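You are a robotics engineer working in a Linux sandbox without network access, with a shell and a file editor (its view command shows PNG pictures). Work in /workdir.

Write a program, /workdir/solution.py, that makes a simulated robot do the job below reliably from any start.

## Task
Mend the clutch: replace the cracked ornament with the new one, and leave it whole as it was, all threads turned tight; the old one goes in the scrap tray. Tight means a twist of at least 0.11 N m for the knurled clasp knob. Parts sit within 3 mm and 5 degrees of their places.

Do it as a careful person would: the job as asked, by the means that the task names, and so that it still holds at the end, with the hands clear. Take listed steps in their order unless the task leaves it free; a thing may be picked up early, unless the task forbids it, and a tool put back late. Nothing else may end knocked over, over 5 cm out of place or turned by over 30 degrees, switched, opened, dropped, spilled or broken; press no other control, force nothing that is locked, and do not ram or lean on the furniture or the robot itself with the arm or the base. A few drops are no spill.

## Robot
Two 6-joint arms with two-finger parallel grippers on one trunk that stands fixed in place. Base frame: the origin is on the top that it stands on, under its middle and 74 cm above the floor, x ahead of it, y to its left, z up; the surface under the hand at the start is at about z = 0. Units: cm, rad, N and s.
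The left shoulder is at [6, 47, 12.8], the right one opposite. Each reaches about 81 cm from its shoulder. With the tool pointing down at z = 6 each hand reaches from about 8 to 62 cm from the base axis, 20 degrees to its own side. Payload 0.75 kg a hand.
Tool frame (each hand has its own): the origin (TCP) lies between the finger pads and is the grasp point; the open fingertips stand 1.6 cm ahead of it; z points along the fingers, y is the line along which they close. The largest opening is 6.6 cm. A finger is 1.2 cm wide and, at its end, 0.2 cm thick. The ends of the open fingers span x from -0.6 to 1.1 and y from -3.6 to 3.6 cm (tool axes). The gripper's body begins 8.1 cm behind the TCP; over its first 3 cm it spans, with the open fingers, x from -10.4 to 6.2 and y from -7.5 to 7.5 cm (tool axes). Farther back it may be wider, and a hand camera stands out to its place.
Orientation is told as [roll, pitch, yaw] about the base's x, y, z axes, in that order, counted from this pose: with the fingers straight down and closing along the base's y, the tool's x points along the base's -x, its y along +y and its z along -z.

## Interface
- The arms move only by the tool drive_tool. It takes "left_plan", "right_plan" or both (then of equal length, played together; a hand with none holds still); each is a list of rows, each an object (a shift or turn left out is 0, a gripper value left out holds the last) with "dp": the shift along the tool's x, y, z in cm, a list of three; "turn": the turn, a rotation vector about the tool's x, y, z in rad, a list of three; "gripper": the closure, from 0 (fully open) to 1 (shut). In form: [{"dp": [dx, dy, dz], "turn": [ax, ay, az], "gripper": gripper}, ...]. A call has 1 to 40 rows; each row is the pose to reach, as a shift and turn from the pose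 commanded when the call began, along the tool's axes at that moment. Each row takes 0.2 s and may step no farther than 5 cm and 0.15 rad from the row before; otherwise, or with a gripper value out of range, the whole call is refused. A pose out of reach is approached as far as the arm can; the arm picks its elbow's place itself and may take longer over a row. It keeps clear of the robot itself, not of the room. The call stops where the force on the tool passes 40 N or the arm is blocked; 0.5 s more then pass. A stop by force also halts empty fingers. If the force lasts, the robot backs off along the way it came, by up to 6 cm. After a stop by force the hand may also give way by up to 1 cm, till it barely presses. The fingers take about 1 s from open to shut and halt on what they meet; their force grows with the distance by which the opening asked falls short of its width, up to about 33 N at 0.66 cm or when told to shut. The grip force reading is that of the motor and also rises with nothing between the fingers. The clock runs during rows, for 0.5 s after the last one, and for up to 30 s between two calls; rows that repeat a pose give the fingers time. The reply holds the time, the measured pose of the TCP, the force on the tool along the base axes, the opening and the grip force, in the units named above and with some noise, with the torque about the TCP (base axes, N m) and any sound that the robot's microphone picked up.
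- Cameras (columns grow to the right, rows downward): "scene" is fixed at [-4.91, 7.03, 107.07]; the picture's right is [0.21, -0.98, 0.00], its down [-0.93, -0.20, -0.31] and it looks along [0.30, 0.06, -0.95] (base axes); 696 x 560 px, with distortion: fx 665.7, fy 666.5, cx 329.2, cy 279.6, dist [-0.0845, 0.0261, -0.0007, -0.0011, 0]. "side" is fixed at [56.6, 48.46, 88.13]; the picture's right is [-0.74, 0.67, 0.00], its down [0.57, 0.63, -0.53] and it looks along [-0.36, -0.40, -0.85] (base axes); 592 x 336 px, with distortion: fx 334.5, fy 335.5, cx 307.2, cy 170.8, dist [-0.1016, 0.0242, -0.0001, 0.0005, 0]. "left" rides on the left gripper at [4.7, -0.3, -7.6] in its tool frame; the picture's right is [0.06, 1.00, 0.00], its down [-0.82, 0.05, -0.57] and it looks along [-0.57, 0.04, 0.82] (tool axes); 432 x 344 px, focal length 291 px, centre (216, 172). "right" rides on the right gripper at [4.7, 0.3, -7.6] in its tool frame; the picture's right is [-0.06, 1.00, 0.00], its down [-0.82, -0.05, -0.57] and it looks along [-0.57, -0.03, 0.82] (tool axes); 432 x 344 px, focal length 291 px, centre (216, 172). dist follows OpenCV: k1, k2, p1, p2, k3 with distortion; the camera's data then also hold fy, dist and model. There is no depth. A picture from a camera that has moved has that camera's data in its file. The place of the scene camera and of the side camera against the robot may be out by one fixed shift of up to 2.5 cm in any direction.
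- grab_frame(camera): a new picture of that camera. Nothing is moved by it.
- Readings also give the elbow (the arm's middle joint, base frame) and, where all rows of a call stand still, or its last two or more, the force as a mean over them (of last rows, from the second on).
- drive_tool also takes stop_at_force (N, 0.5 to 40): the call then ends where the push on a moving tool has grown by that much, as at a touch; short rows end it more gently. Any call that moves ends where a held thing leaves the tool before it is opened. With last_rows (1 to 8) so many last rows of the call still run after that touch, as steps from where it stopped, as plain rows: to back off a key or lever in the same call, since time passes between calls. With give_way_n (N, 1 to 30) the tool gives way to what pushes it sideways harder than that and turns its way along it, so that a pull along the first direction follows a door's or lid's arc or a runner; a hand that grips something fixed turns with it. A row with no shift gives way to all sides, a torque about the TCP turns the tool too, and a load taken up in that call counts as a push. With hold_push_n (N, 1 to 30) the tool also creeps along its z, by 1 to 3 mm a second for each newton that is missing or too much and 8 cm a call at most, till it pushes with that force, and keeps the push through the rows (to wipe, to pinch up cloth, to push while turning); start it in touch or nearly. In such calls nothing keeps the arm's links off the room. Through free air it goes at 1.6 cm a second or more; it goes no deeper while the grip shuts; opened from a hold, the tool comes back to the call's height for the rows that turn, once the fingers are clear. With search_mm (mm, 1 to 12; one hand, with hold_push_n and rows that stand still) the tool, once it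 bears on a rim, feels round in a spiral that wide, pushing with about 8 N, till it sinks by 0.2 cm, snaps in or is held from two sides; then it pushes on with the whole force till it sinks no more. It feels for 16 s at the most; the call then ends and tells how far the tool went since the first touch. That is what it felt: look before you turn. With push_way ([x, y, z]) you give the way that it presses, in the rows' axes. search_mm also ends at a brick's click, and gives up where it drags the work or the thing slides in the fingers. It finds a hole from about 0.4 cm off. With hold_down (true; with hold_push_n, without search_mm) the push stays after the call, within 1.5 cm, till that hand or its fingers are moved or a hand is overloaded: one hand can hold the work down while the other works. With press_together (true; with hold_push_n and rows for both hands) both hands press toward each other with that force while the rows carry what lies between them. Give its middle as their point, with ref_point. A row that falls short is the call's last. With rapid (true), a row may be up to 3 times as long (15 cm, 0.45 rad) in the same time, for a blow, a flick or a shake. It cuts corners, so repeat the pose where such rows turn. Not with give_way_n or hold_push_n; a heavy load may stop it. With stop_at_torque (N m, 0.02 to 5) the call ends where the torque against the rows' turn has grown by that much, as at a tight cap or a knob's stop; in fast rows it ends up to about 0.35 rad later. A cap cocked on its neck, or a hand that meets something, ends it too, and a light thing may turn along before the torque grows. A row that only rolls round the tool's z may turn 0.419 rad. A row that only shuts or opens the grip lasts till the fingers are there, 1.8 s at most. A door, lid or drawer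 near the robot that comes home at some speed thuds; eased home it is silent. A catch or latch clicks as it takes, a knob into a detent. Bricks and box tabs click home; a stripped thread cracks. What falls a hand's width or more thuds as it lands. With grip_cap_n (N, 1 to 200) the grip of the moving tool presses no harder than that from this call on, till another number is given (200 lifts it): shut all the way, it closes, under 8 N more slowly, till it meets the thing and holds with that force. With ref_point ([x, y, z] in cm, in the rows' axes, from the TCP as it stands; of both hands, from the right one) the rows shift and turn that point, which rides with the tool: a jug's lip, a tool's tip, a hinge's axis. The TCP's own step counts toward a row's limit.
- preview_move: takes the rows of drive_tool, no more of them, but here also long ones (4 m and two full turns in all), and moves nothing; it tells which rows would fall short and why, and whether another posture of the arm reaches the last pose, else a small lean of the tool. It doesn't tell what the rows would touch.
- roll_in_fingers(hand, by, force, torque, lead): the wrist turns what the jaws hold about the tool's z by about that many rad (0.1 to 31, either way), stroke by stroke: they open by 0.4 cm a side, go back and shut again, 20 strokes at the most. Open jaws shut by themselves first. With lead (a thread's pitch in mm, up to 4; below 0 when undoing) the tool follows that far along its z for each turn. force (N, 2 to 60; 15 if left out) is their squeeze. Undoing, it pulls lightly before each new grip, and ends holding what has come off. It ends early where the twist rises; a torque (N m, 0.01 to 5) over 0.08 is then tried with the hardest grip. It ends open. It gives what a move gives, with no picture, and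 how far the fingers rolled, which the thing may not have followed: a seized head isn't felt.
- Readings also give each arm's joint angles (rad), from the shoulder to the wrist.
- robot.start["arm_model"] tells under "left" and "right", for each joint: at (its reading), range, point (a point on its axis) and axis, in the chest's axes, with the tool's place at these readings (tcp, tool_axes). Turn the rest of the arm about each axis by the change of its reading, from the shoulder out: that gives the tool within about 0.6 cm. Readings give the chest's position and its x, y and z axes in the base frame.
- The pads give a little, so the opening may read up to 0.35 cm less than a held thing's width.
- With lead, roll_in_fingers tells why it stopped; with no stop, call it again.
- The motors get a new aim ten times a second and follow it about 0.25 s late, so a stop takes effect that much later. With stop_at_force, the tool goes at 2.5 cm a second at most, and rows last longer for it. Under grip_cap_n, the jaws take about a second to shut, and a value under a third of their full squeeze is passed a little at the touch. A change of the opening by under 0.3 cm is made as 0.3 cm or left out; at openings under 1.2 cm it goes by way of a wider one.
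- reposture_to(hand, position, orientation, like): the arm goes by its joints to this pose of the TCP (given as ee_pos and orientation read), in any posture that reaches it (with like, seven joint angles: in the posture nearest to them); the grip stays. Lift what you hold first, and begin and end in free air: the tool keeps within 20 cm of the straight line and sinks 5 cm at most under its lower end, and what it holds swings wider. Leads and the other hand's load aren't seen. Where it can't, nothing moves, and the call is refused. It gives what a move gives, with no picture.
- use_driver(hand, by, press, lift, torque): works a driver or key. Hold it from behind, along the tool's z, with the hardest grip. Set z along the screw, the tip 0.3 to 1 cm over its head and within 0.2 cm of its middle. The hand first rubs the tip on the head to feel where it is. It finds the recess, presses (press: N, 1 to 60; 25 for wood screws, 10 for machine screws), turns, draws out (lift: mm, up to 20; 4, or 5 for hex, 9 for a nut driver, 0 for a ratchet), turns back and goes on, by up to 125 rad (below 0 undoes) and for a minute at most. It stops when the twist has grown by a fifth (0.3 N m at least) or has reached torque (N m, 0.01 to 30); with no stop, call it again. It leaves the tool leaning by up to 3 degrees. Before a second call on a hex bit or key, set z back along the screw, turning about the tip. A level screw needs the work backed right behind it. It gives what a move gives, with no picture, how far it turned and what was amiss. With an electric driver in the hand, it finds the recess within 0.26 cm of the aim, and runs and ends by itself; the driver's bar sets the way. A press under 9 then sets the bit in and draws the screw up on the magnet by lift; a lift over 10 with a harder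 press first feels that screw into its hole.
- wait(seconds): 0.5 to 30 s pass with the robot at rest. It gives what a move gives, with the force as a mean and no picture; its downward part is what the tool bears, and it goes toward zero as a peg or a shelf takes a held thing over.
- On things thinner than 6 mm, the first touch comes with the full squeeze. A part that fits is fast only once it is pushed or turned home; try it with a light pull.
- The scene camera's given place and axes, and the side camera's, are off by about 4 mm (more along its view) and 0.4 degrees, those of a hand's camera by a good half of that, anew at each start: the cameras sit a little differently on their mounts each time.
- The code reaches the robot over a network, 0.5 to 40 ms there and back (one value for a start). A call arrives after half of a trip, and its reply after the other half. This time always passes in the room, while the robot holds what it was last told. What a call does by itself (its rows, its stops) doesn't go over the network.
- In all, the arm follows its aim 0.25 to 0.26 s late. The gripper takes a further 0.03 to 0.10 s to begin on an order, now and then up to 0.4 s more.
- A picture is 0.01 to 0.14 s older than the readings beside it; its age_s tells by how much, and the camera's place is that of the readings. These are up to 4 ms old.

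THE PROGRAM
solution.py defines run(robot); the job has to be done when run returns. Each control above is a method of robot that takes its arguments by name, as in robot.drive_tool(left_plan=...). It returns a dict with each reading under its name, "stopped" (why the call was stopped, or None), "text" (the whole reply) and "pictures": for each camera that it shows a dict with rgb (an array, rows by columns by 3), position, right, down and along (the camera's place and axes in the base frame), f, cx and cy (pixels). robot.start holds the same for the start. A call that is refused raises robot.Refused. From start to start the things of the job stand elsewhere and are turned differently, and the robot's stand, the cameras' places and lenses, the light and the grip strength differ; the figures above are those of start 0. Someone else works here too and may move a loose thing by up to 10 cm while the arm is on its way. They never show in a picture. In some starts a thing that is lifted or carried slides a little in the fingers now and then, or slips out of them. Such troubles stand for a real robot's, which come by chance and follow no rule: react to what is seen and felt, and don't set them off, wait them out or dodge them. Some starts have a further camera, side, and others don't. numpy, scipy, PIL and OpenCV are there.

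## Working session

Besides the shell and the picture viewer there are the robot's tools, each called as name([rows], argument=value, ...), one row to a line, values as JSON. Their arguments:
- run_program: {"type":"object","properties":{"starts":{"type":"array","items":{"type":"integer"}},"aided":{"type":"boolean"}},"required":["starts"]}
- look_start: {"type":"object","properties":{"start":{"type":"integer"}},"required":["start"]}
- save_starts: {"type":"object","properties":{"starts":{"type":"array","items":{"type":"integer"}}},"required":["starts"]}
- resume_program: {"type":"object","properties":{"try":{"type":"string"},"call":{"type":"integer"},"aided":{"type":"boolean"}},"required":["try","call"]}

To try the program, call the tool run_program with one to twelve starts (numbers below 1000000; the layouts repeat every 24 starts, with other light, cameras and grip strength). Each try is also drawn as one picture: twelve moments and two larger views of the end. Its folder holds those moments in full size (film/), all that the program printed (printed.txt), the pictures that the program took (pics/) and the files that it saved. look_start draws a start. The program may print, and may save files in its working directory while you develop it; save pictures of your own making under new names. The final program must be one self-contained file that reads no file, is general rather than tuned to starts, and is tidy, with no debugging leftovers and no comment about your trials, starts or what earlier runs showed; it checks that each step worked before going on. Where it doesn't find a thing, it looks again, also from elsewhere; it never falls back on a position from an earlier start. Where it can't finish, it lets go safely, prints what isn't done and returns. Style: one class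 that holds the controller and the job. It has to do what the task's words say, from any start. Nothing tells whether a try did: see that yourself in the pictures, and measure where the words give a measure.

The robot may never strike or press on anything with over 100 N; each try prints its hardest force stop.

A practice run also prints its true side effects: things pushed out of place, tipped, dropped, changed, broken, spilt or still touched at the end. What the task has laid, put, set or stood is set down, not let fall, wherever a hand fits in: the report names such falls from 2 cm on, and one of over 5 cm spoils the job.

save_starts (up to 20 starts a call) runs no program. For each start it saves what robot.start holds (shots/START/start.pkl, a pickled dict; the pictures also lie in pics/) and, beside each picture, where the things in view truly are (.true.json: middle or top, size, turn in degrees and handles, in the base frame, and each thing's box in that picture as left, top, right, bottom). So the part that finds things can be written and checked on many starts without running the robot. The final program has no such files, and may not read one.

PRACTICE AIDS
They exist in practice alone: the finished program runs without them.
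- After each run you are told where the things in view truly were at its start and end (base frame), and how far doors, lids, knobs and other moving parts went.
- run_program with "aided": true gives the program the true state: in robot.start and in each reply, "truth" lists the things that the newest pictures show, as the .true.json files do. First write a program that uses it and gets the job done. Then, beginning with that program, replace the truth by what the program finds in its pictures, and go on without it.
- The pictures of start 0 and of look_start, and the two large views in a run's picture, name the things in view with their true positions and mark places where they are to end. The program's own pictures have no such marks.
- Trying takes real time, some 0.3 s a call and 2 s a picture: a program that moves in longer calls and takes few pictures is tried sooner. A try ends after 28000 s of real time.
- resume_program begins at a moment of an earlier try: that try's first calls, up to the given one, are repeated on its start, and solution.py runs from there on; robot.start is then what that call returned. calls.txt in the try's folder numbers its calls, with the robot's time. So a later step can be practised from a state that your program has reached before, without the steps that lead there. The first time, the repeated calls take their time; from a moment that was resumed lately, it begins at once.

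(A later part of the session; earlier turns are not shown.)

```bash
cd /workdir; mkdir -p dev; cat > dev/common.py <<'E'
import pickle, json, glob, numpy as np, cv2
def load(i):
    s=pickle.load(open(f'/workdir/shots/{i}/start.pkl','rb'))
    T={}
    for f in glob.glob(f'/workdir/shots/{i}/pics/*.true.json'):
        for t in json.load(open(f))['things']:
            if 'centre' in t: T[t['name']]=t
    return s,T
def save(p,rgb): cv2.imwrite(p,cv2.cvtColor(np.ascontiguousarray(rgb),cv2.COLOR_RGB2BGR))
def grid(ims,n):
    h=max(i.shape[0] for i in ims); w=max(i.shape[1] for i in ims)
    rows=(len(ims)+n-1)//n
    o=np.zeros((rows*h,n*w,3),np.uint8)
    for k,i in enumerate(ims):
        o[k//n*h:k//n*h+i.shape[0],k%n*w:k%n*w+i.shape[1]]=i
    return o
E
cd dev; python3 -c "
from common import *
for i in range(40):
    s,T=load(i)
    f=lambda n:(T[n]['centre'][:2],T[n]['yaw']) if n in T else None
    print(i,len(s['pictures']),'cl',f('box clutch'),T['box clutch']['size'],T['knurled clasp knob']['size'],T['knurled clasp knob']['foot_top_z'],'orn',f('ornament'),T['ornament']['size'],'tray',f('scrap tray'),'leaf',f('leaflet'), s['left_ee_pos'], s['right_ee_pos'], s['left_elbow'],s['chest position'])
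for k in range(4):
    ims=[]
    for i in range(k*6,k*6+6):
        s,T=load(i); im=s['pictures']['scene']['rgb'].copy(); cv2.putText(im,str(i),(5,25),0,1,(255,255,0),2); ims.append(im)
    save(f'g{k}.png',grid(ims,3))
"
```

```text
0 4 cl ([19.0, 10.0], -90.0) [17.0, 4.8, 13.6] [2.5, 2.5, 2.0] [14.1, 16.0] orn ([36.8, -8.2], -28.0) [3.8, 3.8, 2.0] tray ([30.2, 29.9], -72.0) leaf ([61.6, 14.7], -95.0) [34.33, 39.67, 28.44] [30.03, -46.99, 32.38] [6.0, 47.0, 43.39] [0.01, -0.02, 12.81]
1 4 cl ([14.0, 5.0], -90.0) [17.0, 4.8, 13.6] [2.5, 2.5, 2.0] [14.1, 16.0] orn ([25.2, -13.5], -37.0) [3.8, 3.8, 2.0] tray ([22.6, 26.1], -96.0) leaf ([47.4, 16.2], -76.0) [31.24, 27.86, 28.46] [30.06, -46.98, 32.43] [8.01, 45.51, 43.29] [-0.02, -0.0, 12.82]
2 4 cl ([29.0, 0.0], -90.0) [17.0, 4.8, 13.6] [2.5, 2.5, 2.0] [14.1, 16.0] orn ([40.6, -8.0], 121.0) [3.8, 3.8, 2.0] tray ([28.4, 34.4], -128.0) leaf ([60.1, -3.4], -75.0) [27.99, 21.81, 31.89] [28.16, -5.8, 28.21] [9.4, 43.09, 42.91] [-0.02, -0.01, 12.8]
3 4 cl ([29.0, 5.0], -90.0) [17.0, 4.8, 13.6] [2.5, 2.5, 2.0] [14.1, 16.0] orn ([38.7, 0.4], -6.0) [3.8, 3.8, 2.0] tray ([22.2, 28.2], -68.0) leaf ([61.2, 11.7], -98.0) [31.72, 27.31, 28.36] [30.06, -46.96, 32.43] [8.62, 45.01, 43.21] [-0.01, 0.0, 12.82]
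4 4 cl ([24.0, 5.0], -90.0) [17.0, 4.8, 13.6] [2.5, 2.5, 2.0] [14.1, 16.0] orn ([43.3, -4.9], -160.0) [3.8, 3.8, 2.0] tray ([35.0, 27.1], -70.0) leaf ([64.4, 10.0], -95.0) [29.11, 20.16, 28.35] [28.53, -3.96, 28.31] [10.18, 42.2, 42.71] [0.02, -0.01, 12.8]
5 4 cl ([24.0, 5.0], -90.0) [17.0, 4.8, 13.6] [2.5, 2.5, 2.0] [14.1, 16.0] orn ([27.6, -13.5], -17.0) [3.8, 3.8, 2.0] tray ([23.8, 33.3], -110.0) leaf None [30.46, 28.8, 34.66] [30.03, -46.98, 32.43] [8.5, 45.08, 43.19] [0.0, 0.01, 12.79]
6 4 cl ([24.0, 0.0], -90.0) [17.0, 4.8, 13.6] [2.5, 2.5, 2.0] [14.1, 16.0] orn ([16.6, -20.5], 36.0) [3.8, 3.8, 2.0] tray ([17.6, 25.8], -79.0) leaf None [26.08, 12.61, 30.63] [26.73, -10.74, 28.23] [12.01, 36.81, 41.01] [0.02, -0.01, 12.82]
7 4 cl ([11.0, 10.0], 90.0) [17.0, 4.8, 13.6] [2.5, 2.5, 2.0] [14.1, 16.0] orn ([27.1, 11.7], -75.0) [3.8, 3.8, 2.0] tray None leaf None [30.39, 28.8, 28.43] [29.99, -46.98, 32.38] [6.99, 46.3, 43.4] [0.0, -0.0, 12.79]
8 4 cl ([29.0, -5.0], -90.0) [17.0, 4.8, 13.6] [2.5, 2.5, 2.0] [14.1, 16.0] orn ([20.5, -18.1], 101.0) [3.8, 3.8, 2.0] tray ([40.9, 22.8], -60.0) leaf None [32.27, 14.51, 28.28] [29.75, -19.07, 28.36] [14.28, 36.7, 40.39] [0.0, 0.0, 12.81]
9 4 cl ([29.0, 0.0], -90.0) [17.0, 4.8, 13.6] [2.5, 2.5, 2.0] [14.1, 16.0] orn ([18.8, -4.8], 50.0) [3.8, 3.8, 2.0] tray ([38.7, 32.8], -83.0) leaf ([68.6, 12.5], -86.0) [30.0, 18.86, 28.35] [27.86, -7.27, 28.19] [11.2, 40.89, 42.29] [-0.01, 0.0, 12.8]
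10 4 cl ([29.0, 10.0], -90.0) [17.0, 4.8, 13.6] [2.5, 2.5, 2.0] [14.1, 16.0] orn ([43.3, 0.7], -177.0) [3.8, 3.8, 2.0] tray ([24.4, 36.5], -84.0) leaf ([63.1, 21.6], -79.0) [29.74, 29.52, 31.55] [30.02, -47.04, 32.39] [6.8, 46.39, 43.42] [-0.02, 0.0, 12.8]
11 4 cl ([29.0, 10.0], -90.0) [17.0, 4.8, 13.6] [2.5, 2.5, 2.0] [14.1, 16.0] orn ([30.8, -15.4], -24.0) [3.8, 3.8, 2.0] tray ([24.2, 35.5], -68.0) leaf ([61.0, 12.1], -92.0) [33.01, 29.67, 32.83] [30.05, -46.99, 32.42] [9.39, 44.81, 43.1] [0.0, 0.0, 12.8]
12 4 cl ([29.0, 0.0], -90.0) [17.0, 4.8, 13.6] [2.5, 2.5, 2.0] [14.1, 16.0] orn ([15.7, -19.0], 71.0) [3.8, 3.8, 2.0] tray ([21.6, 22.2], -93.0) leaf ([66.4, -2.2], -92.0) [32.09, 14.88, 28.26] [31.6, -15.83, 28.31] [14.12, 37.1, 40.58] [0.01, 0.0, 12.8]
13 4 cl ([24.0, -10.0], -90.0) [17.0, 4.8, 13.6] [2.5, 2.5, 2.0] [14.1, 16.0] orn ([6.4, -16.5], -71.0) [3.8, 3.8, 2.0] tray ([39.6, 17.4], -72.0) leaf ([62.3, -1.1], -92.0) [39.66, 46.81, 27.6] [33.24, -25.37, 28.39] [10.38, 47.0, 43.11] [0.01, -0.0, 12.81]
14 4 cl ([29.0, 0.0], -90.0) [17.0, 4.8, 13.6] [2.5, 2.5, 2.0] [14.1, 16.0] orn ([17.5, -3.0], -149.0) [3.8, 3.8, 2.0] tray ([22.8, 34.3], -97.0) leaf ([64.4, 3.2], -83.0) [32.88, 25.95, 28.41] [28.48, -4.39, 28.14] [9.91, 43.89, 43.01] [0.0, 0.0, 12.8]Traceback (most recent call last):
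  File "<string>", line 6, in <module>
    print(i,len(s['pictures']),'cl',f('box clutch'),T['box clutch']['size'],T['knurled clasp knob']['size'],T['knurled clasp knob']['foot_top_z'],'orn',f('ornament'),T['ornament']['size'],'tray',f('scrap tray'),'leaf',f('leaflet'), s['left_ee_pos'], s['right_ee_pos'], s['left_elbow'],s['chest position'])
                                                    ~^^^^^^^^^^^^^^
KeyError: 'box clutch'
```

View /workdir/dev/g0.png

```text
The path /workdir/dev/g0.png does not exist. Please provide a valid path.
```

View /workdir/dev/g1.png

```text
The path /workdir/dev/g1.png does not exist. Please provide a valid path.
```

```bash
cd /workdir/dev; python3 -c "
from common import *
for i in range(15,40):
    s,T=load(i)
    f=lambda n:(T[n]['centre'][:2],T[n]['yaw']) if n in T else None
    print(i,len(s['pictures']),'cl',f('box clutch'),f('knurled clasp knob'),'orn',f('ornament'),'tray',f('scrap tray'),'leaf',f('leaflet'), s['left_ee_pos'], s['right_ee_pos'],[k for k in T])
for k in range(4):
    ims=[]
    for i in range(k*6,k*6+6):
        s,T=load(i); im=s['pictures']['scene']['rgb'].copy(); cv2.putText(im,str(i),(5,25),0,1,(255,255,0),2); ims.append(im)
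    save(f'g{k}.png',grid(ims,3))
"
```

```text
15 4 cl None ([11.0, 10.0], 90.0) orn ([24.2, 23.3], 167.0) tray ([18.4, -19.5], 57.0) leaf None [35.65, 38.47, 31.94] [30.06, -46.9, 32.43] ['ornament', 'knurled clasp knob', 'cracked ornament', 'scrap tray']
16 4 cl ([29.0, 0.0], -90.0) ([29.0, 0.0], -90.0) orn ([33.0, -17.1], -160.0) tray ([22.0, 22.8], -79.0) leaf ([58.2, 1.6], -71.0) [27.07, 10.16, 28.22] [27.73, -7.75, 28.2] ['ornament', 'knurled clasp knob', 'cracked ornament', 'box clutch', 'scrap tray', 'leaflet']
17 4 cl ([11.0, 10.0], 90.0) ([11.0, 10.0], 90.0) orn ([21.2, 8.9], 57.0) tray None leaf None [31.13, 28.06, 32.68] [30.04, -47.02, 32.45] ['ornament', 'knurled clasp knob', 'cracked ornament', 'box clutch']
18 4 cl ([24.0, 0.0], -90.0) ([24.0, 0.0], -90.0) orn ([33.5, -11.4], 124.0) tray ([40.6, 17.2], -60.0) leaf ([62.2, 7.4], -93.0) [27.02, 10.34, 28.26] [27.83, -7.43, 28.22] ['ornament', 'knurled clasp knob', 'cracked ornament', 'box clutch', 'scrap tray', 'leaflet']
19 4 cl ([29.0, 0.0], -90.0) ([29.0, 0.0], -90.0) orn ([18.3, -28.3], -76.0) tray ([36.8, 31.1], -102.0) leaf ([58.2, 6.6], -81.0) [32.13, 14.75, 28.27] [32.3, -14.25, 28.26] ['ornament', 'knurled clasp knob', 'cracked ornament', 'box clutch', 'scrap tray', 'leaflet']
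20 4 cl ([24.0, 5.0], -90.0) ([24.0, 5.0], -90.0) orn ([27.2, -21.2], -13.0) tray ([40.6, 32.2], -59.0) leaf ([64.1, 8.9], -95.0) [30.35, 18.16, 28.25] [28.48, -4.06, 28.17] ['ornament', 'knurled clasp knob', 'cracked ornament', 'box clutch', 'scrap tray', 'leaflet']
21 4 cl ([29.0, 0.0], -90.0) ([29.0, 0.0], -90.0) orn ([22.1, -19.7], -97.0) tray ([39.4, 22.3], -101.0) leaf ([61.3, 6.3], -79.0) [27.28, 9.65, 28.21] [27.47, -8.58, 28.23] ['ornament', 'knurled clasp knob', 'cracked ornament', 'box clutch', 'scrap tray', 'leaflet']
22 4 cl ([24.0, -5.0], -90.0) ([24.0, -5.0], -90.0) orn ([35.2, -7.8], 77.0) tray ([30.8, 27.5], -92.0) leaf ([57.5, 5.8], -78.0) [27.08, 10.22, 28.26] [27.49, -8.62, 30.29] ['ornament', 'knurled clasp knob', 'cracked ornament', 'box clutch', 'scrap tray', 'leaflet']
23 4 cl ([29.0, 0.0], -90.0) ([29.0, 0.0], -90.0) orn ([40.5, -1.1], -132.0) tray ([31.4, 30.8], -72.0) leaf ([65.1, 11.2], -100.0) [29.92, 19.01, 28.34] [27.68, -7.9, 28.17] ['ornament', 'knurled clasp knob', 'cracked ornament', 'box clutch', 'scrap tray', 'leaflet']
24 4 cl ([19.0, 10.0], -90.0) ([19.0, 10.0], -90.0) orn ([36.8, -8.2], -28.0) tray ([30.2, 29.9], -72.0) leaf ([61.6, 14.7], -95.0) [33.97, 30.24, 28.43] [30.01, -46.96, 32.37] ['ornament', 'knurled clasp knob', 'cracked ornament', 'scrap tray', 'box clutch', 'leaflet']
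25 4 cl ([14.0, 5.0], -90.0) ([14.0, 5.0], -90.0) orn ([25.2, -13.5], -37.0) tray ([22.6, 26.1], -96.0) leaf ([47.4, 16.1], -76.0) [35.59, 32.87, 28.37] [28.29, -5.39, 28.18] ['ornament', 'knurled clasp knob', 'cracked ornament', 'box clutch', 'leaflet', 'scrap tray', 'ribbon reel', 'repair ticket']
26 4 cl ([29.0, 0.0], -90.0) ([29.0, 0.0], -90.0) orn ([40.6, -8.0], 121.0) tray ([28.4, 34.4], -128.0) leaf ([60.1, -3.4], -75.0) [28.8, 20.65, 28.34] [27.68, -7.76, 28.18] ['ornament', 'knurled clasp knob', 'cracked ornament', 'box clutch', 'scrap tray', 'leaflet']
27 4 cl ([29.0, 5.0], -90.0) ([29.0, 5.0], -90.0) orn ([38.7, 0.4], -6.0) tray ([22.2, 28.2], -68.0) leaf ([61.2, 11.7], -98.0) [35.34, 31.61, 28.35] [30.05, -46.99, 32.42] ['ornament', 'knurled clasp knob', 'cracked ornament', 'scrap tray', 'box clutch', 'leaflet']
28 4 cl ([24.0, 5.0], -90.0) ([24.0, 5.0], -90.0) orn ([43.3, -4.9], -160.0) tray ([34.9, 27.1], -70.0) leaf ([64.4, 10.1], -95.0) [29.82, 19.06, 28.35] [30.06, -46.93, 32.44] ['ornament', 'knurled clasp knob', 'cracked ornament', 'box clutch', 'scrap tray', 'leaflet']
29 4 cl ([24.0, 5.0], -90.0) ([24.0, 5.0], -90.0) orn ([27.6, -13.5], -17.0) tray ([23.8, 33.3], -110.0) leaf ([63.5, 8.7], -97.0) [31.39, 27.71, 28.37] [28.22, -5.57, 28.18] ['ornament', 'knurled clasp knob', 'cracked ornament', 'box clutch', 'scrap tray', 'leaflet']
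30 4 cl ([24.0, 0.0], -90.0) ([24.0, 0.0], -90.0) orn ([16.6, -20.5], 36.0) tray ([17.6, 25.8], -79.0) leaf ([67.1, 0.7], -93.0) [31.03, 17.08, 28.28] [27.44, -8.61, 28.17] ['ornament', 'knurled clasp knob', 'cracked ornament', 'box clutch', 'scrap tray', 'leaflet']
31 4 cl ([11.0, 10.0], 90.0) ([11.0, 10.0], 90.0) orn ([27.1, 11.7], -75.0) tray ([19.7, -13.3], 90.0) leaf None [32.01, 26.96, 28.38] [28.55, -3.75, 28.14] ['ornament', 'knurled clasp knob', 'cracked ornament', 'box clutch', 'scrap tray']
32 4 cl ([29.0, -5.0], -90.0) ([29.0, -5.0], -90.0) orn ([20.5, -18.1], 101.0) tray ([40.9, 22.8], -60.0) leaf ([70.6, -9.5], -87.0) [26.41, 11.94, 31.02] [32.1, -14.64, 28.29] ['ornament', 'knurled clasp knob', 'cracked ornament', 'box clutch', 'scrap tray', 'leaflet']
33 4 cl ([29.0, 0.0], -90.0) ([29.0, 0.0], -90.0) orn ([18.8, -4.8], 50.0) tray ([38.7, 32.8], -83.0) leaf ([68.6, 12.5], -86.0) [31.06, 17.02, 28.36] [27.78, -7.54, 28.19] ['ornament', 'knurled clasp knob', 'cracked ornament', 'box clutch', 'scrap tray', 'leaflet']
34 4 cl ([29.0, 10.0], -90.0) ([29.0, 10.0], -90.0) orn ([43.3, 0.7], -177.0) tray ([24.4, 36.5], -84.0) leaf ([63.1, 21.6], -79.0) [29.1, 36.99, 33.72] [30.01, -47.03, 32.4] ['ornament', 'knurled clasp knob', 'cracked ornament', 'scrap tray', 'box clutch', 'leaflet']
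35 4 cl ([29.0, 10.0], -90.0) ([29.0, 10.0], -90.0) orn ([30.8, -15.4], -24.0) tray ([24.2, 35.5], -68.0) leaf ([61.0, 12.0], -92.0) [36.47, 34.93, 28.42] [28.52, -4.33, 28.15] ['ornament', 'knurled clasp knob', 'cracked ornament', 'box clutch', 'scrap tray', 'leaflet']
36 4 cl ([29.0, 0.0], -90.0) ([29.0, 0.0], -90.0) orn ([15.7, -19.0], 71.0) tray ([21.6, 22.2], -93.0) leaf ([66.4, -2.2], -92.0) [31.52, 16.1, 28.28] [27.55, -8.41, 28.23] ['ornament', 'knurled clasp knob', 'cracked ornament', 'box clutch', 'scrap tray', 'leaflet']
37 4 cl ([24.0, -10.0], -90.0) ([24.0, -10.0], -90.0) orn ([6.4, -16.5], -71.0) tray ([39.6, 17.4], -72.0) leaf ([62.3, -1.1], -92.0) [28.69, 3.91, 28.35] [29.68, -19.18, 28.38] ['ornament', 'knurled clasp knob', 'cracked ornament', 'box clutch', 'scrap tray', 'leaflet']
38 4 cl ([29.0, 0.0], -90.0) ([29.0, 0.0], -90.0) orn ([17.5, -3.0], -149.0) tray ([22.8, 34.3], -97.0) leaf ([64.4, 3.3], -83.0) [29.41, 19.78, 28.32] [30.04, -46.93, 32.39] ['ornament', 'knurled clasp knob', 'cracked ornament', 'box clutch', 'scrap tray', 'leaflet']
39 4 cl ([11.0, 10.0], 90.0) ([11.0, 10.0], 90.0) orn ([24.2, 23.3], 167.0) tray ([18.4, -19.5], 57.0) leaf None [32.92, 37.27, 28.46] [30.05, -46.85, 32.43] ['ornament', 'knurled clasp knob', 'cracked ornament', 'box clutch', 'scrap tray']
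```

View /workdir/dev/g0.png

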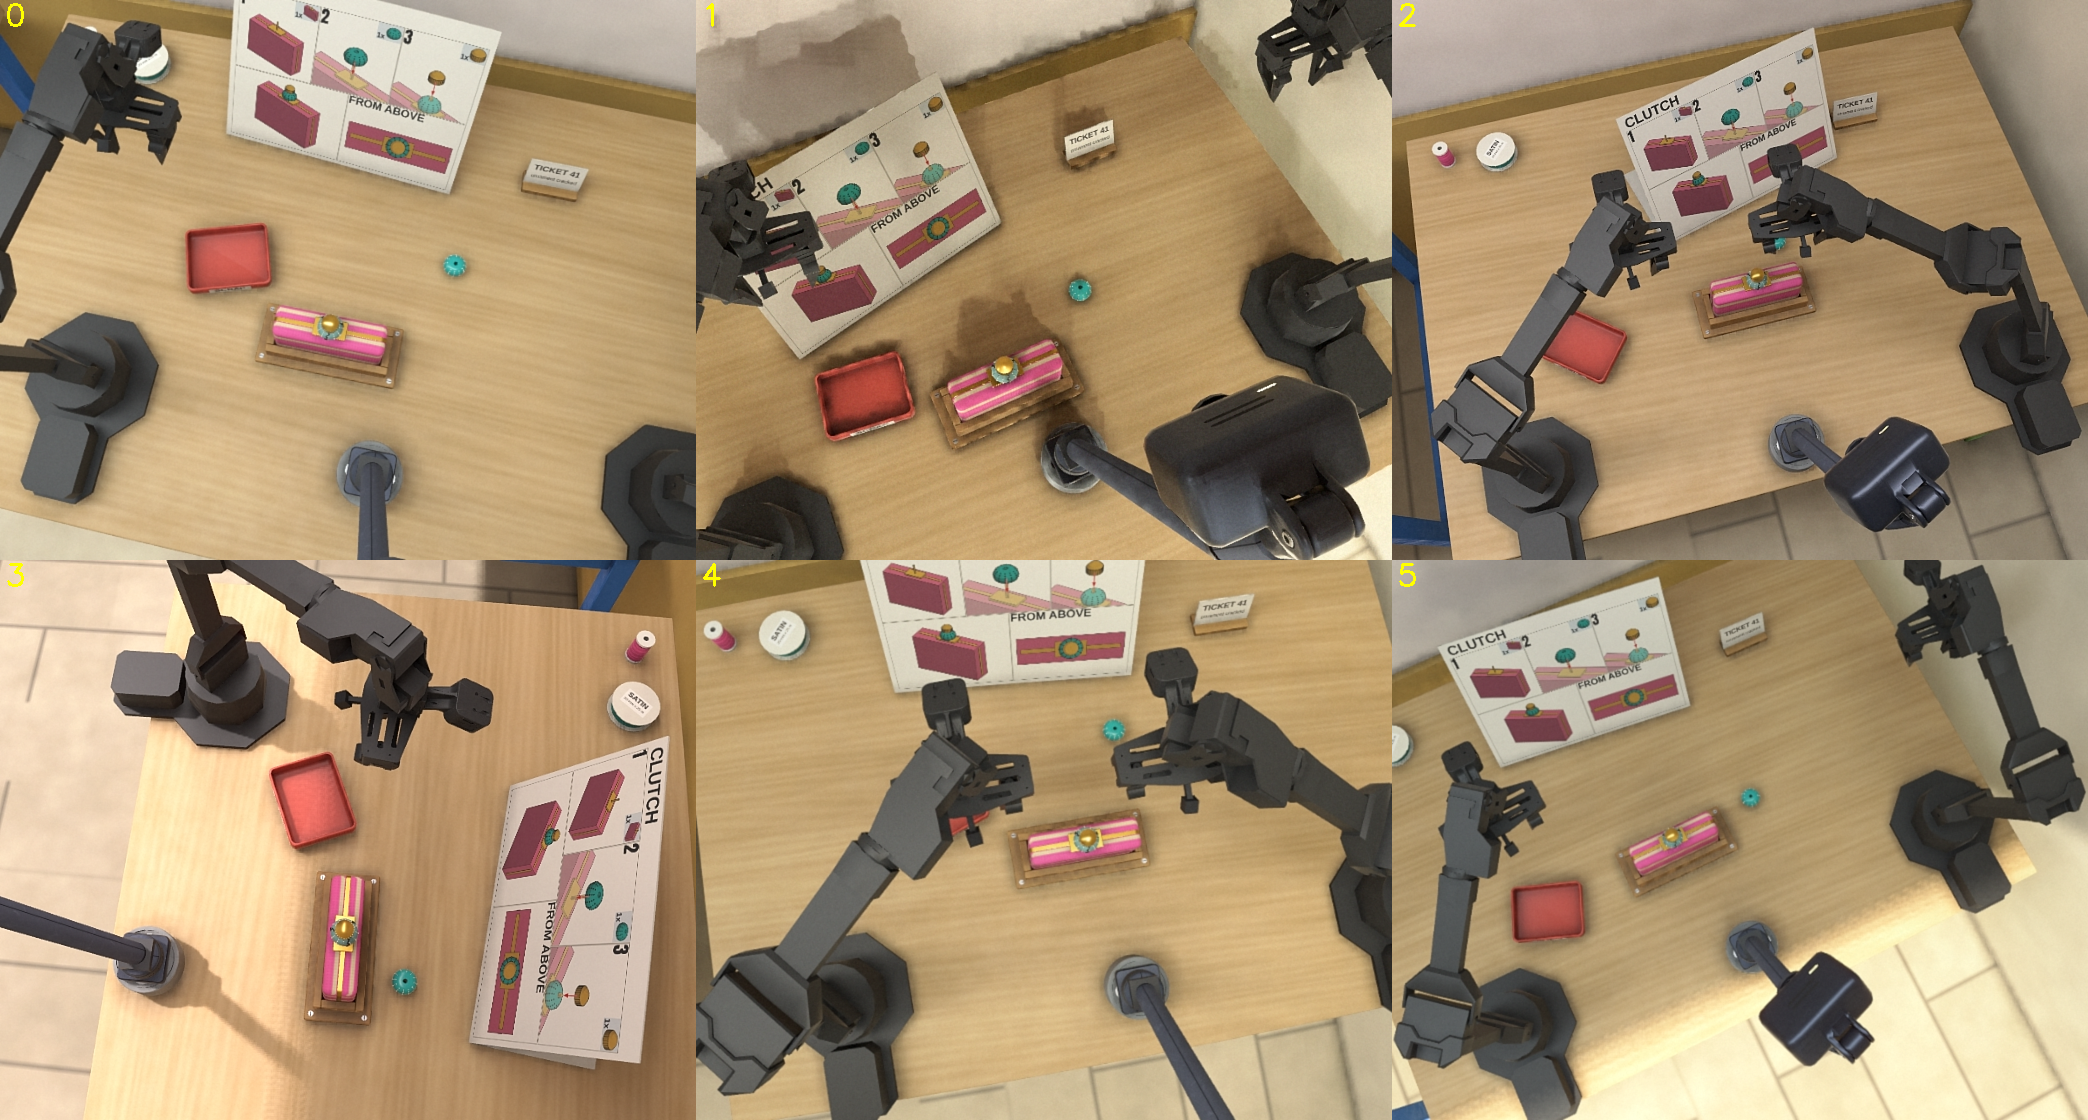

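View /workdir/dev/g1.png

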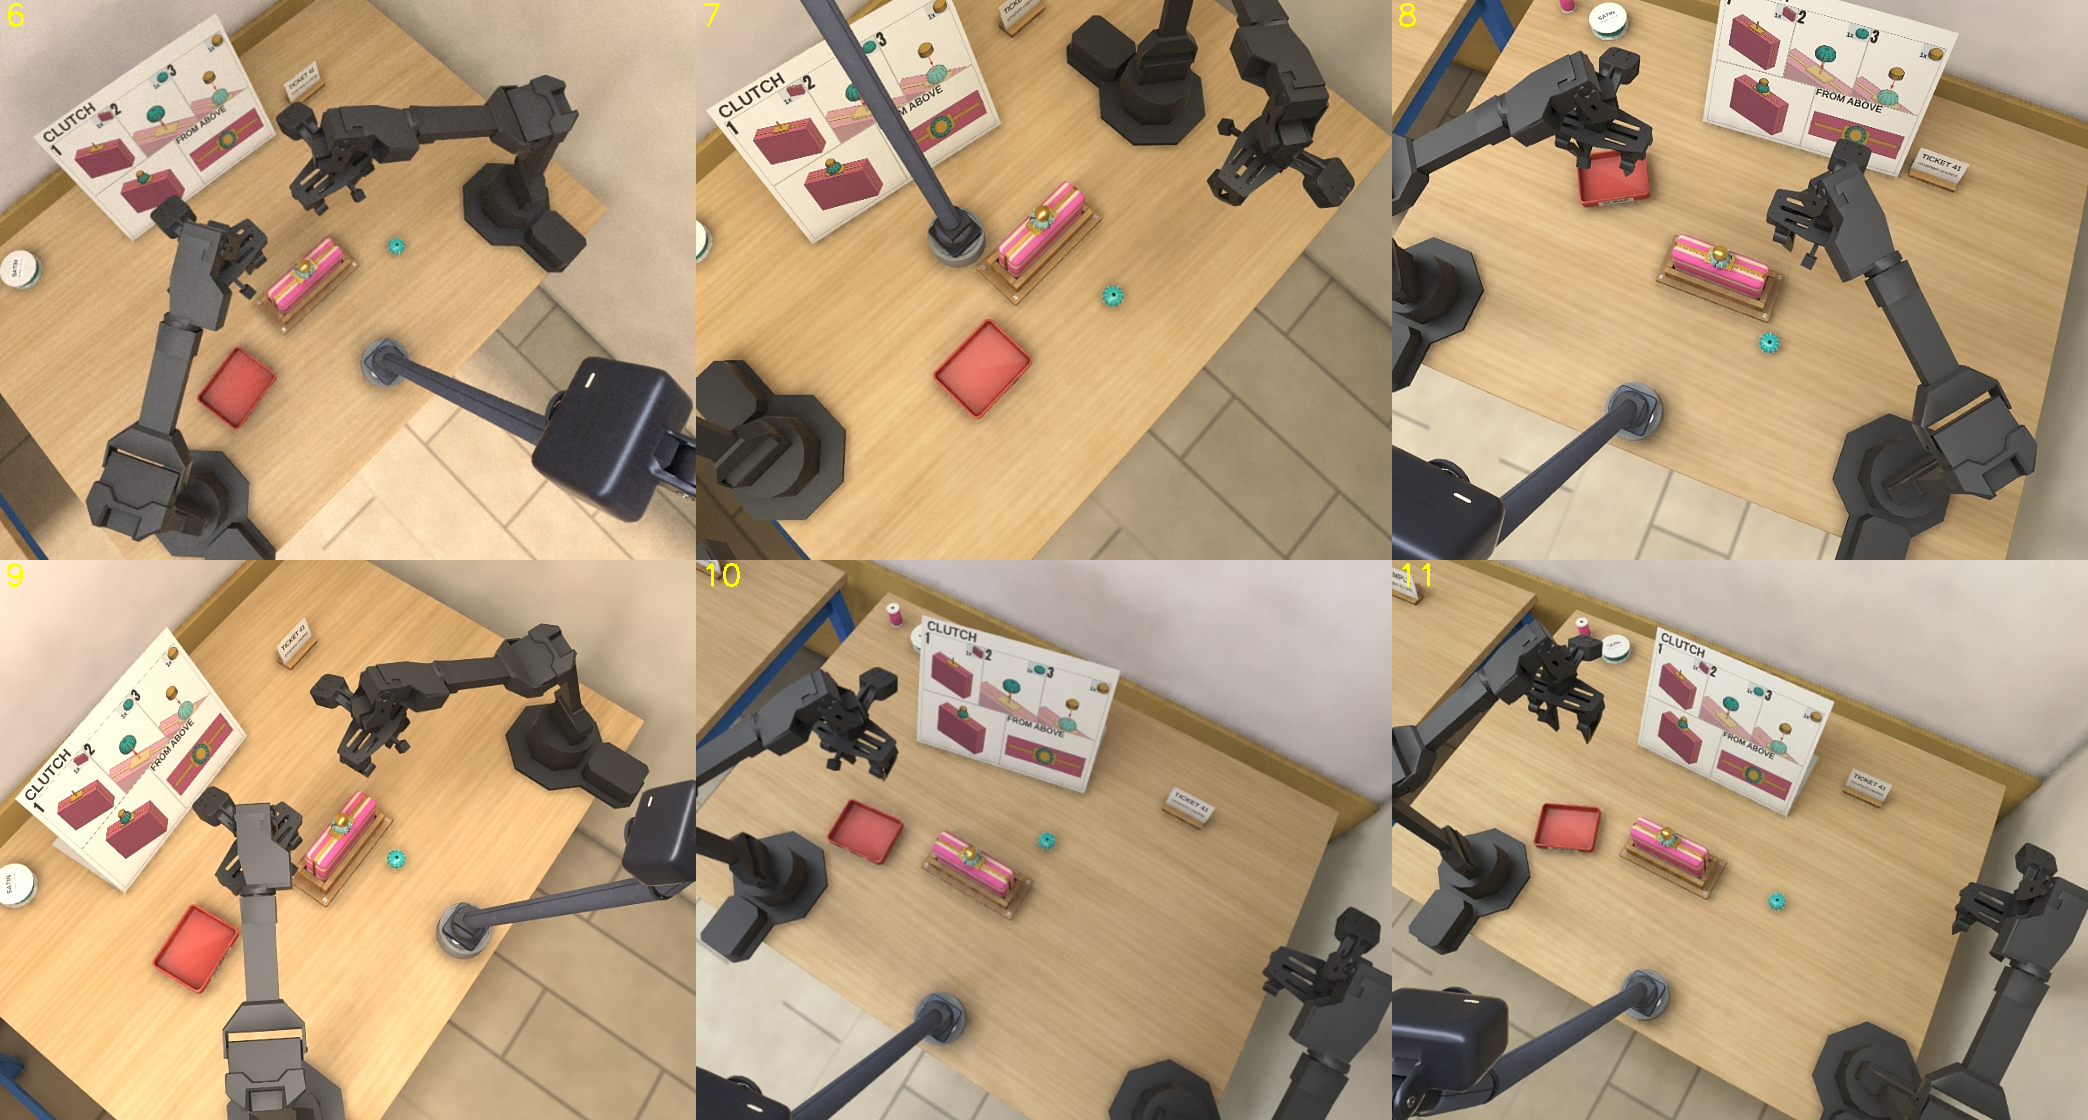

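```bash
cd /workdir/dev; cat >> common.py <<'E'
def proj(p,X):
    X=np.atleast_2d(X)-p['position']
    x=X@p['right']; y=X@p['down']; z=X@p['along']
    x=x/z;y=y/z
    if 'dist' in p:
        k1,k2,p1,p2,k3=p['dist']; r2=x*x+y*y; g=1+k1*r2+k2*r2*r2+k3*r2**3
        x,y=x*g+2*p1*x*y+p2*(r2+2*x*x), y*g+p1*(r2+2*y*y)+2*p2*x*y
    return np.c_[p['cx']+p['f']*x,p['cy']+p.get('fy',p['f'])*y]
def crop(im,c,r,s):
    im=cv2.copyMakeBorder(im,300,300,300,300,0)
    u,v=int(round(c[0]))+300,int(round(c[1]))+300
    u=np.clip(u,r,im.shape[1]-r);v=np.clip(v,r,im.shape[0]-r)
    return cv2.resize(im[v-r:v+r,u-r:u+r],None,fx=s,fy=s,interpolation=cv2.INTER_CUBIC)
E
python3 -c "
from common import *
ims=[]
for i in range(40):
    s,T=load(i)
    for c in ('left','right'):
        p=s['pictures'][c]; u=proj(p,T['knurled clasp knob']['centre'])[0]
        if 0<u[0]<432 and 0<u[1]<344: 
            im=p['rgb'].copy(); cv2.putText(im,f'{i}{c}',(5,25),0,1,(255,255,0),2); cv2.circle(im,(int(u[0]),int(u[1])),2,(0,255,0),-1); ims.append(im)
print(len(ims))
save('h.png',grid(ims[:12],4))
s,T=load(3); save('l.png',cv2.rotate(cv2.resize(s['pictures']['scene']['rgb'][170:520,460:680],None,fx=3,fy=3,interpolation=cv2.INTER_CUBIC),cv2.ROTATE_90_COUNTERCLOCKWISE))
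"
```

```text
12
```

View /workdir/dev/h.png

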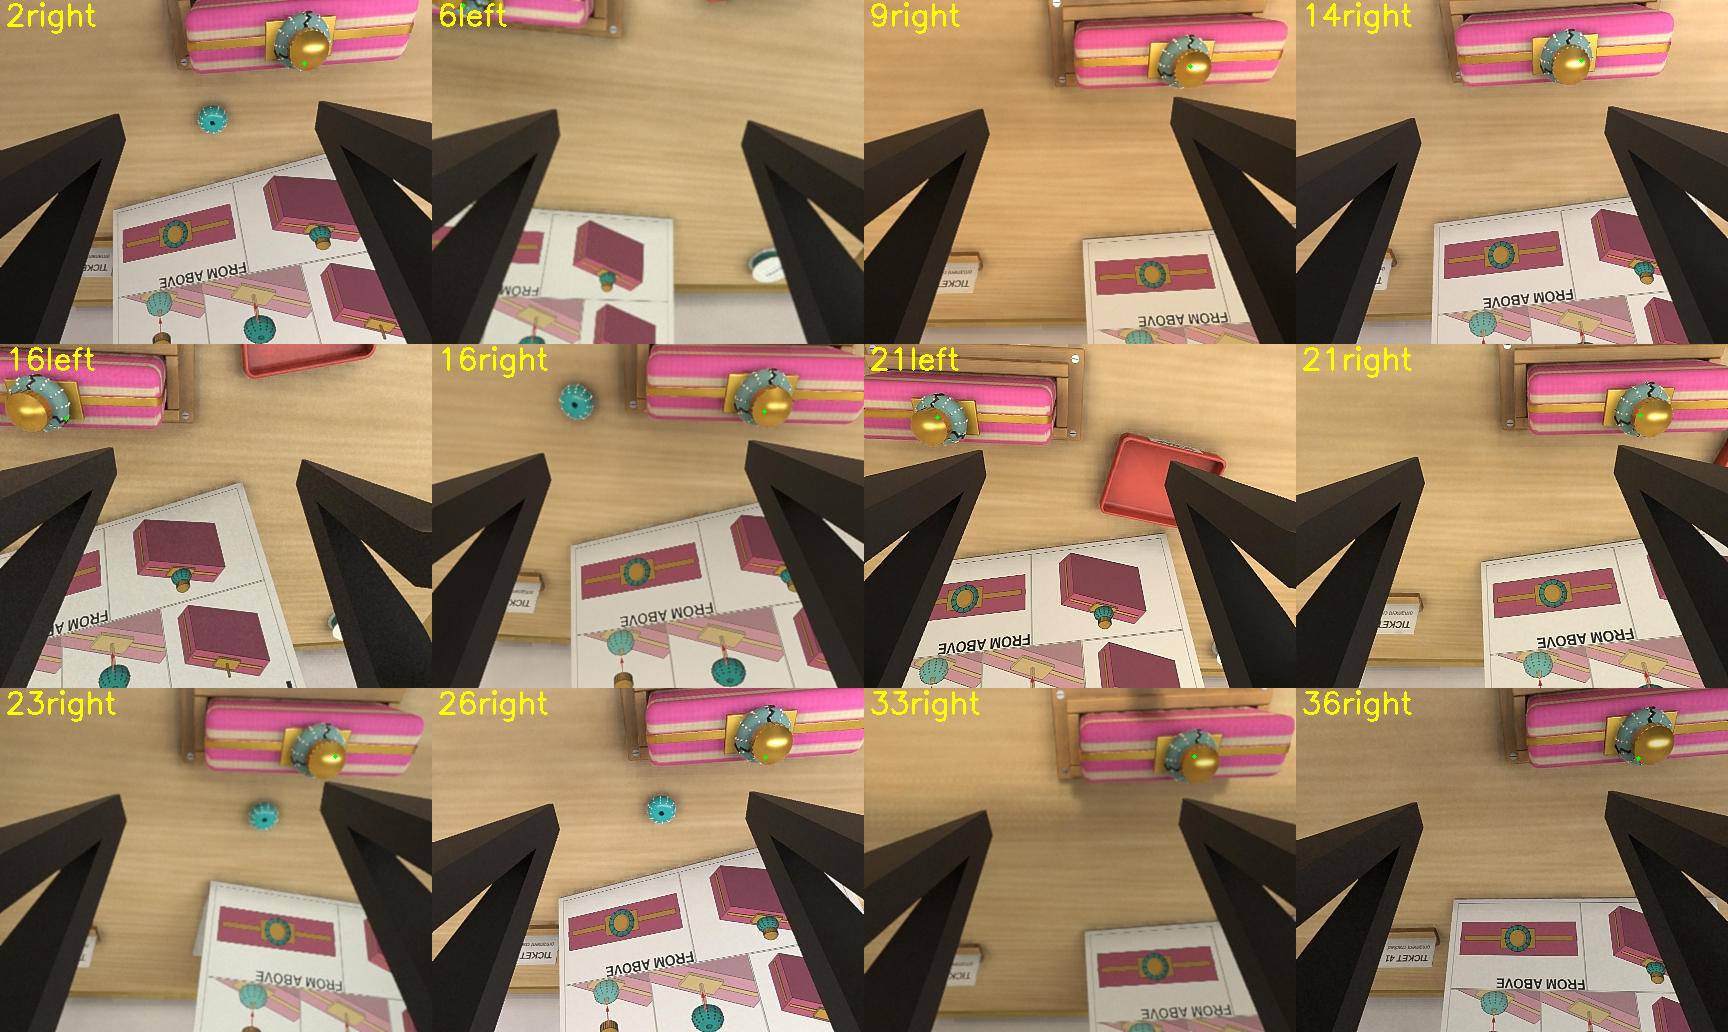

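View /workdir/dev/l.png

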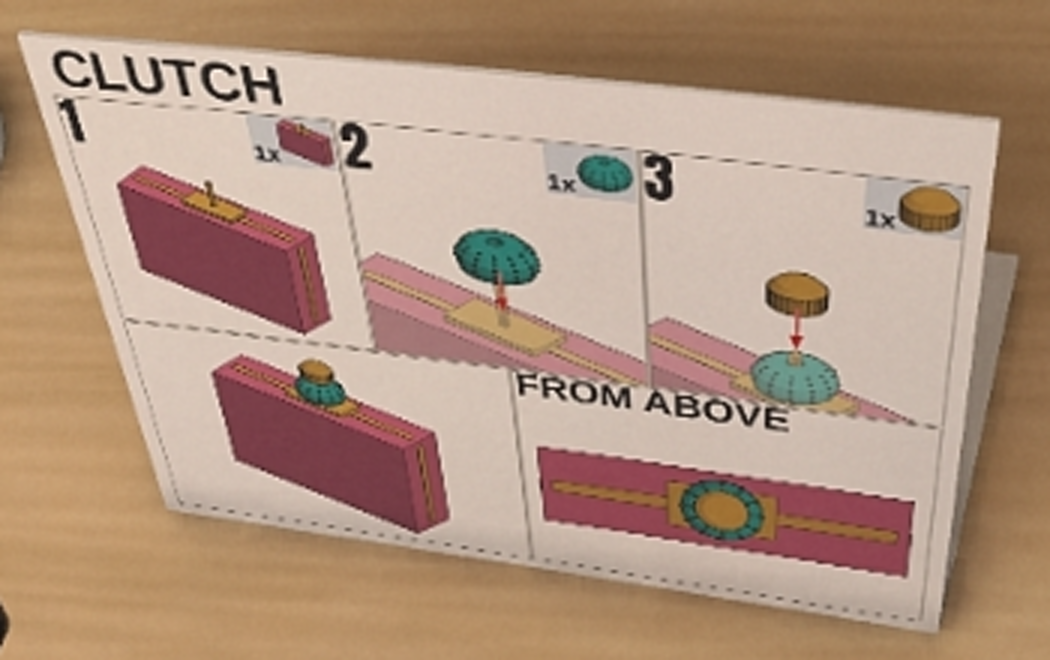

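```bash
cd /workdir; cat > dev/base.py <<'E'
import numpy as np, pickle, time, cv2
from scipy.spatial.transform import Rotation as Rot
R0=np.diag([-1.,1.,-1.])
def rpy(o): return Rot.from_euler('xyz',o).as_matrix()@R0
class B:
    def __init__(s,robot):
        s.r=robot; s.last=robot.start; s.log=[]
    def rec(s,tag,rep):
        s.last=rep if 'left_ee_pos' in rep else s.last
        s.log.append((tag,{k:v for k,v in rep.items()}))
        return rep
    def dump(s): pickle.dump(s.log,open('log.pkl','wb'))
    def pose(s,h): return np.array(s.last[h+'_ee_pos']),rpy(s.last[h+'_orientation'])
    def drive(s,h,rows,tag='drive',**k):
        return s.rec(tag,s.r.drive_tool(**{h+'_plan':rows},**k))
    def go(s,h,p,R=None,step=3.0,hold=1,grip=None,tag='go',**k):
        p0,Rc=s.pose(h)
        d=Rc.T@(np.array(p)-p0); w=np.zeros(3) if R is None else Rot.from_matrix(Rc.T@R).as_rotvec()
        n=int(max(1,np.ceil(np.linalg.norm(d)/step),np.ceil(np.linalg.norm(w)/0.13)))
        rows=[{'dp':(d*i/n).tolist(),'turn':(w*i/n).tolist()} for i in range(1,n+1)]
        rows+= [dict(rows[-1]) for _ in range(hold)]
        if grip is not None:
            for r in rows: r['gripper']=grip
        return s.drive(h,rows,tag,**k)
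    def show(s,h,tag=''):
        l=s.last
        print(tag,'t',l['time'],l[h+'_ee_pos'],l[h+'_orientation'],'F',l[h+'_contact_force'],'M',l[h+'_moment'],'open',l[h+'_opening'],l[h+'_grasp_force'],l['stopped'],list(l.get('pictures',{})))
    def grab(s,c,tag='grab'): return s.rec(tag,s.r.grab_frame(camera=c))
E
cat dev/base.py > solution.py; cat >> solution.py <<'E'
def run(robot):
    b=B(robot); h='left'
    print([k for k in robot.start])
    T={t['name']:t for t in robot.start['truth'] if 'centre' in t}
    k=np.array(T['knurled clasp knob']['centre'])
    t=time.time()
    r=b.go(h,k+[0,0,14],R0); print(r['text']); print(list(r)); b.show(h); print(time.time()-t)
    r=b.go(h,k+[0,0,14],R0); b.show(h)
    r=b.grab(h); print(r['text']); print(list(r),list(r['pictures']))
    print(robot.preview_move(left_plan=[{'dp':[-20,-20,0]}]))
    for d in ([0,0,10],[0,0,7],[0,0,4],[3,0,7],[-3,0,7],[0,3,7],[0,-3,7],[0,0,7]):
        for i in range(2):
            b.go(h,k+d,R0); b.show(h,str(k+d))
        b.grab(h)
    b.dump()
E
```

```text
(no output)
```

run_program(starts=[0], aided=true)

```text
start 0: the program ran to its end; ended at 21 s after 28 calls; force stops 0; side effects: none; picture: runs/003_start0/film.png
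truly, at the start (base frame, cm): ornament middle [36.8, -8.2, 1.0], turned -28.0 degrees; knurled clasp knob middle [19.0, 10.0, 15.1], turned -90.0 degrees; cracked ornament middle [19.0, 10.0, 13.1], turned -90.0 degrees; scrap tray top [30.2, 29.9, 0.4], turned -72.0 degrees; scrap tray middle [30.2, 29.9, 1.3], turned -72.0 degrees; box clutch middle [19.0, 10.0, 8.0], turned -90.0 degrees; leaflet middle [61.6, 14.7, 13.3], turned -95.0 degrees; ribbon reel middle [65.8, 55.0, 1.3], turned -40.0 degrees
truly, at the end (base frame, cm): ornament middle [36.8, -8.2, 1.0], turned -28.0 degrees; knurled clasp knob middle [19.0, 10.0, 15.1], turned -90.0 degrees; cracked ornament middle [19.0, 10.0, 13.1], turned -90.0 degrees; box clutch middle [19.0, 10.0, 8.0], turned -90.0 degrees; scrap tray middle [30.2, 29.9, 1.3], turned -72.0 degrees; leaflet middle [61.6, 14.7, 13.3], turned -95.0 degrees
.8, 2.0], 'yaw': -90.0, 'tilt': 0, 'foot_top_z': [12.1, 14.1]}, {'name': 'scrap tray', 'top': [30.2, 29.9, 0.4], 'size': [12.4, 9.4], 'yaw': -72.0}, {'name': 'box clutch', 'centre': [19.0, 10.0, 8.0], 'size': [17.0, 4.8, 13.6], 'yaw': -90.0, 'tilt': 0, 'foot_top_z': [1.2, 14.8]}, {'name': 'scrap tray', 'centre': [30.2, 29.9, 1.3], 'size': [14.0, 11.0, 2.5], 'yaw': -72.0, 'tilt': 0, 'foot_top_z': [0.0, 2.5]}], 'pictures': {}}
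[19.  10.  25.1] t 5.2 [18.78, 9.81, 24.94] [-0.002, 0.004, 0.003] F [3.0, -6.7, 3.0] M [0.09, -0.03, 0.02] open 6.6 0.0 None []
[19.  10.  25.1] t 6.2 [18.85, 9.9, 24.95] [0.002, 0.002, -0.004] F [-0.8, -2.0, -1.4] M [-0.12, 0.01, 0.06] open 6.6 0.2 None []
[19.  10.  22.1] t 7.1 [19.03, 9.85, 22.22] [-0.005, 0.002, -0.004] F [1.6, -7.3, 2.0] M [0.13, -0.03, -0.01] open 6.6 0.0 None []
[19.  10.  22.1] t 8.0 [19.0, 10.06, 22.1] [-0.004, -0.002, 0.0] F [1.8, -7.6, 2.4] M [0.02, 0.05, -0.11] open 6.6 0.1 None []
[19.  10.  19.1] t 9.2 [19.08, 10.15, 19.57] [-0.005, -0.007, 0.006] F [0.5, -2.9, 3.3] M [0.08, -0.03, -0.02] open 6.6 0.0 None []
[19.  10.  19.1] t 10.1 [18.98, 10.01, 19.25] [-0.005, 0.002, -0.002] F [-0.7, 2.8, 0.8] M [-0.09, -0.04, 0.01] open 6.6 0.1 None []
[22.  10.  22.1] t 11.2 [21.65, 10.19, 21.8] [0.005, 0.002, 0.0] F [-2.6, 5.6, -3.8] M [-0.08, 0.02, 0.1] open 6.6 0.1 None []
[22.  10.  22.1] t 12.1 [22.02, 9.97, 22.06] [0.005, 0.002, -0.002] F [-2.5, 5.4, -2.7] M [-0.12, 0.0, 0.1] open 6.6 0.1 None []
[16.  10.  22.1] t 13.5 [16.66, 9.68, 21.72] [0.009, -0.002, 0.0] F [2.6, -7.4, 1.3] M [0.09, 0.07, -0.08] open 6.6 0.0 None []
[16.  10.  22.1] t 14.4 [16.02, 9.94, 22.15] [0.0, -0.005, 0.003] F [2.3, -6.8, 2.2] M [0.14, -0.03, -0.06] open 6.6 0.1 None []
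[19.  13.  22.1] t 15.5 [18.76, 12.82, 22.19] [-0.002, 0.005, 0.004] F [1.1, -7.1, 1.4] M [0.07, -0.05, 0.1] open 6.6 0.0 None []
[19.  13.  22.1] t 16.4 [18.89, 13.02, 22.06] [0.0, 0.003, -0.007] F [1.6, -6.7, 1.8] M [0.07, 0.06, 0.09] open 6.6 0.3 None []
[19.   7.  22.1] t 17.8 [19.15, 7.65, 22.37] [-0.01, -0.005, 0.003] F [-1.8, 6.9, -3.0] M [-0.11, 0.04, -0.07] open 6.6 0.1 None []
[19.   7.  22.1] t 18.7 [19.0, 6.99, 22.1] [0.0, 0.0, 0.005] F [-1.5, 7.6, -2.7] M [-0.09, -0.06, -0.06] open 6.6 0.0 None []
[19.  10.  22.1] t 19.8 [18.79, 9.45, 21.75] [0.014, 0.003, -0.004] F [2.4, -7.6, 1.6] M [0.09, -0.07, 0.08] open 6.6 0.1 None []
[19.  10.  22.1] t 20.8 [18.95, 9.99, 22.08] [-0.002, 0.004, -0.005] F [2.1, -8.5, 2.8] M [0.09, 0.01, 0.08] open 6.6 0.0 None []
```

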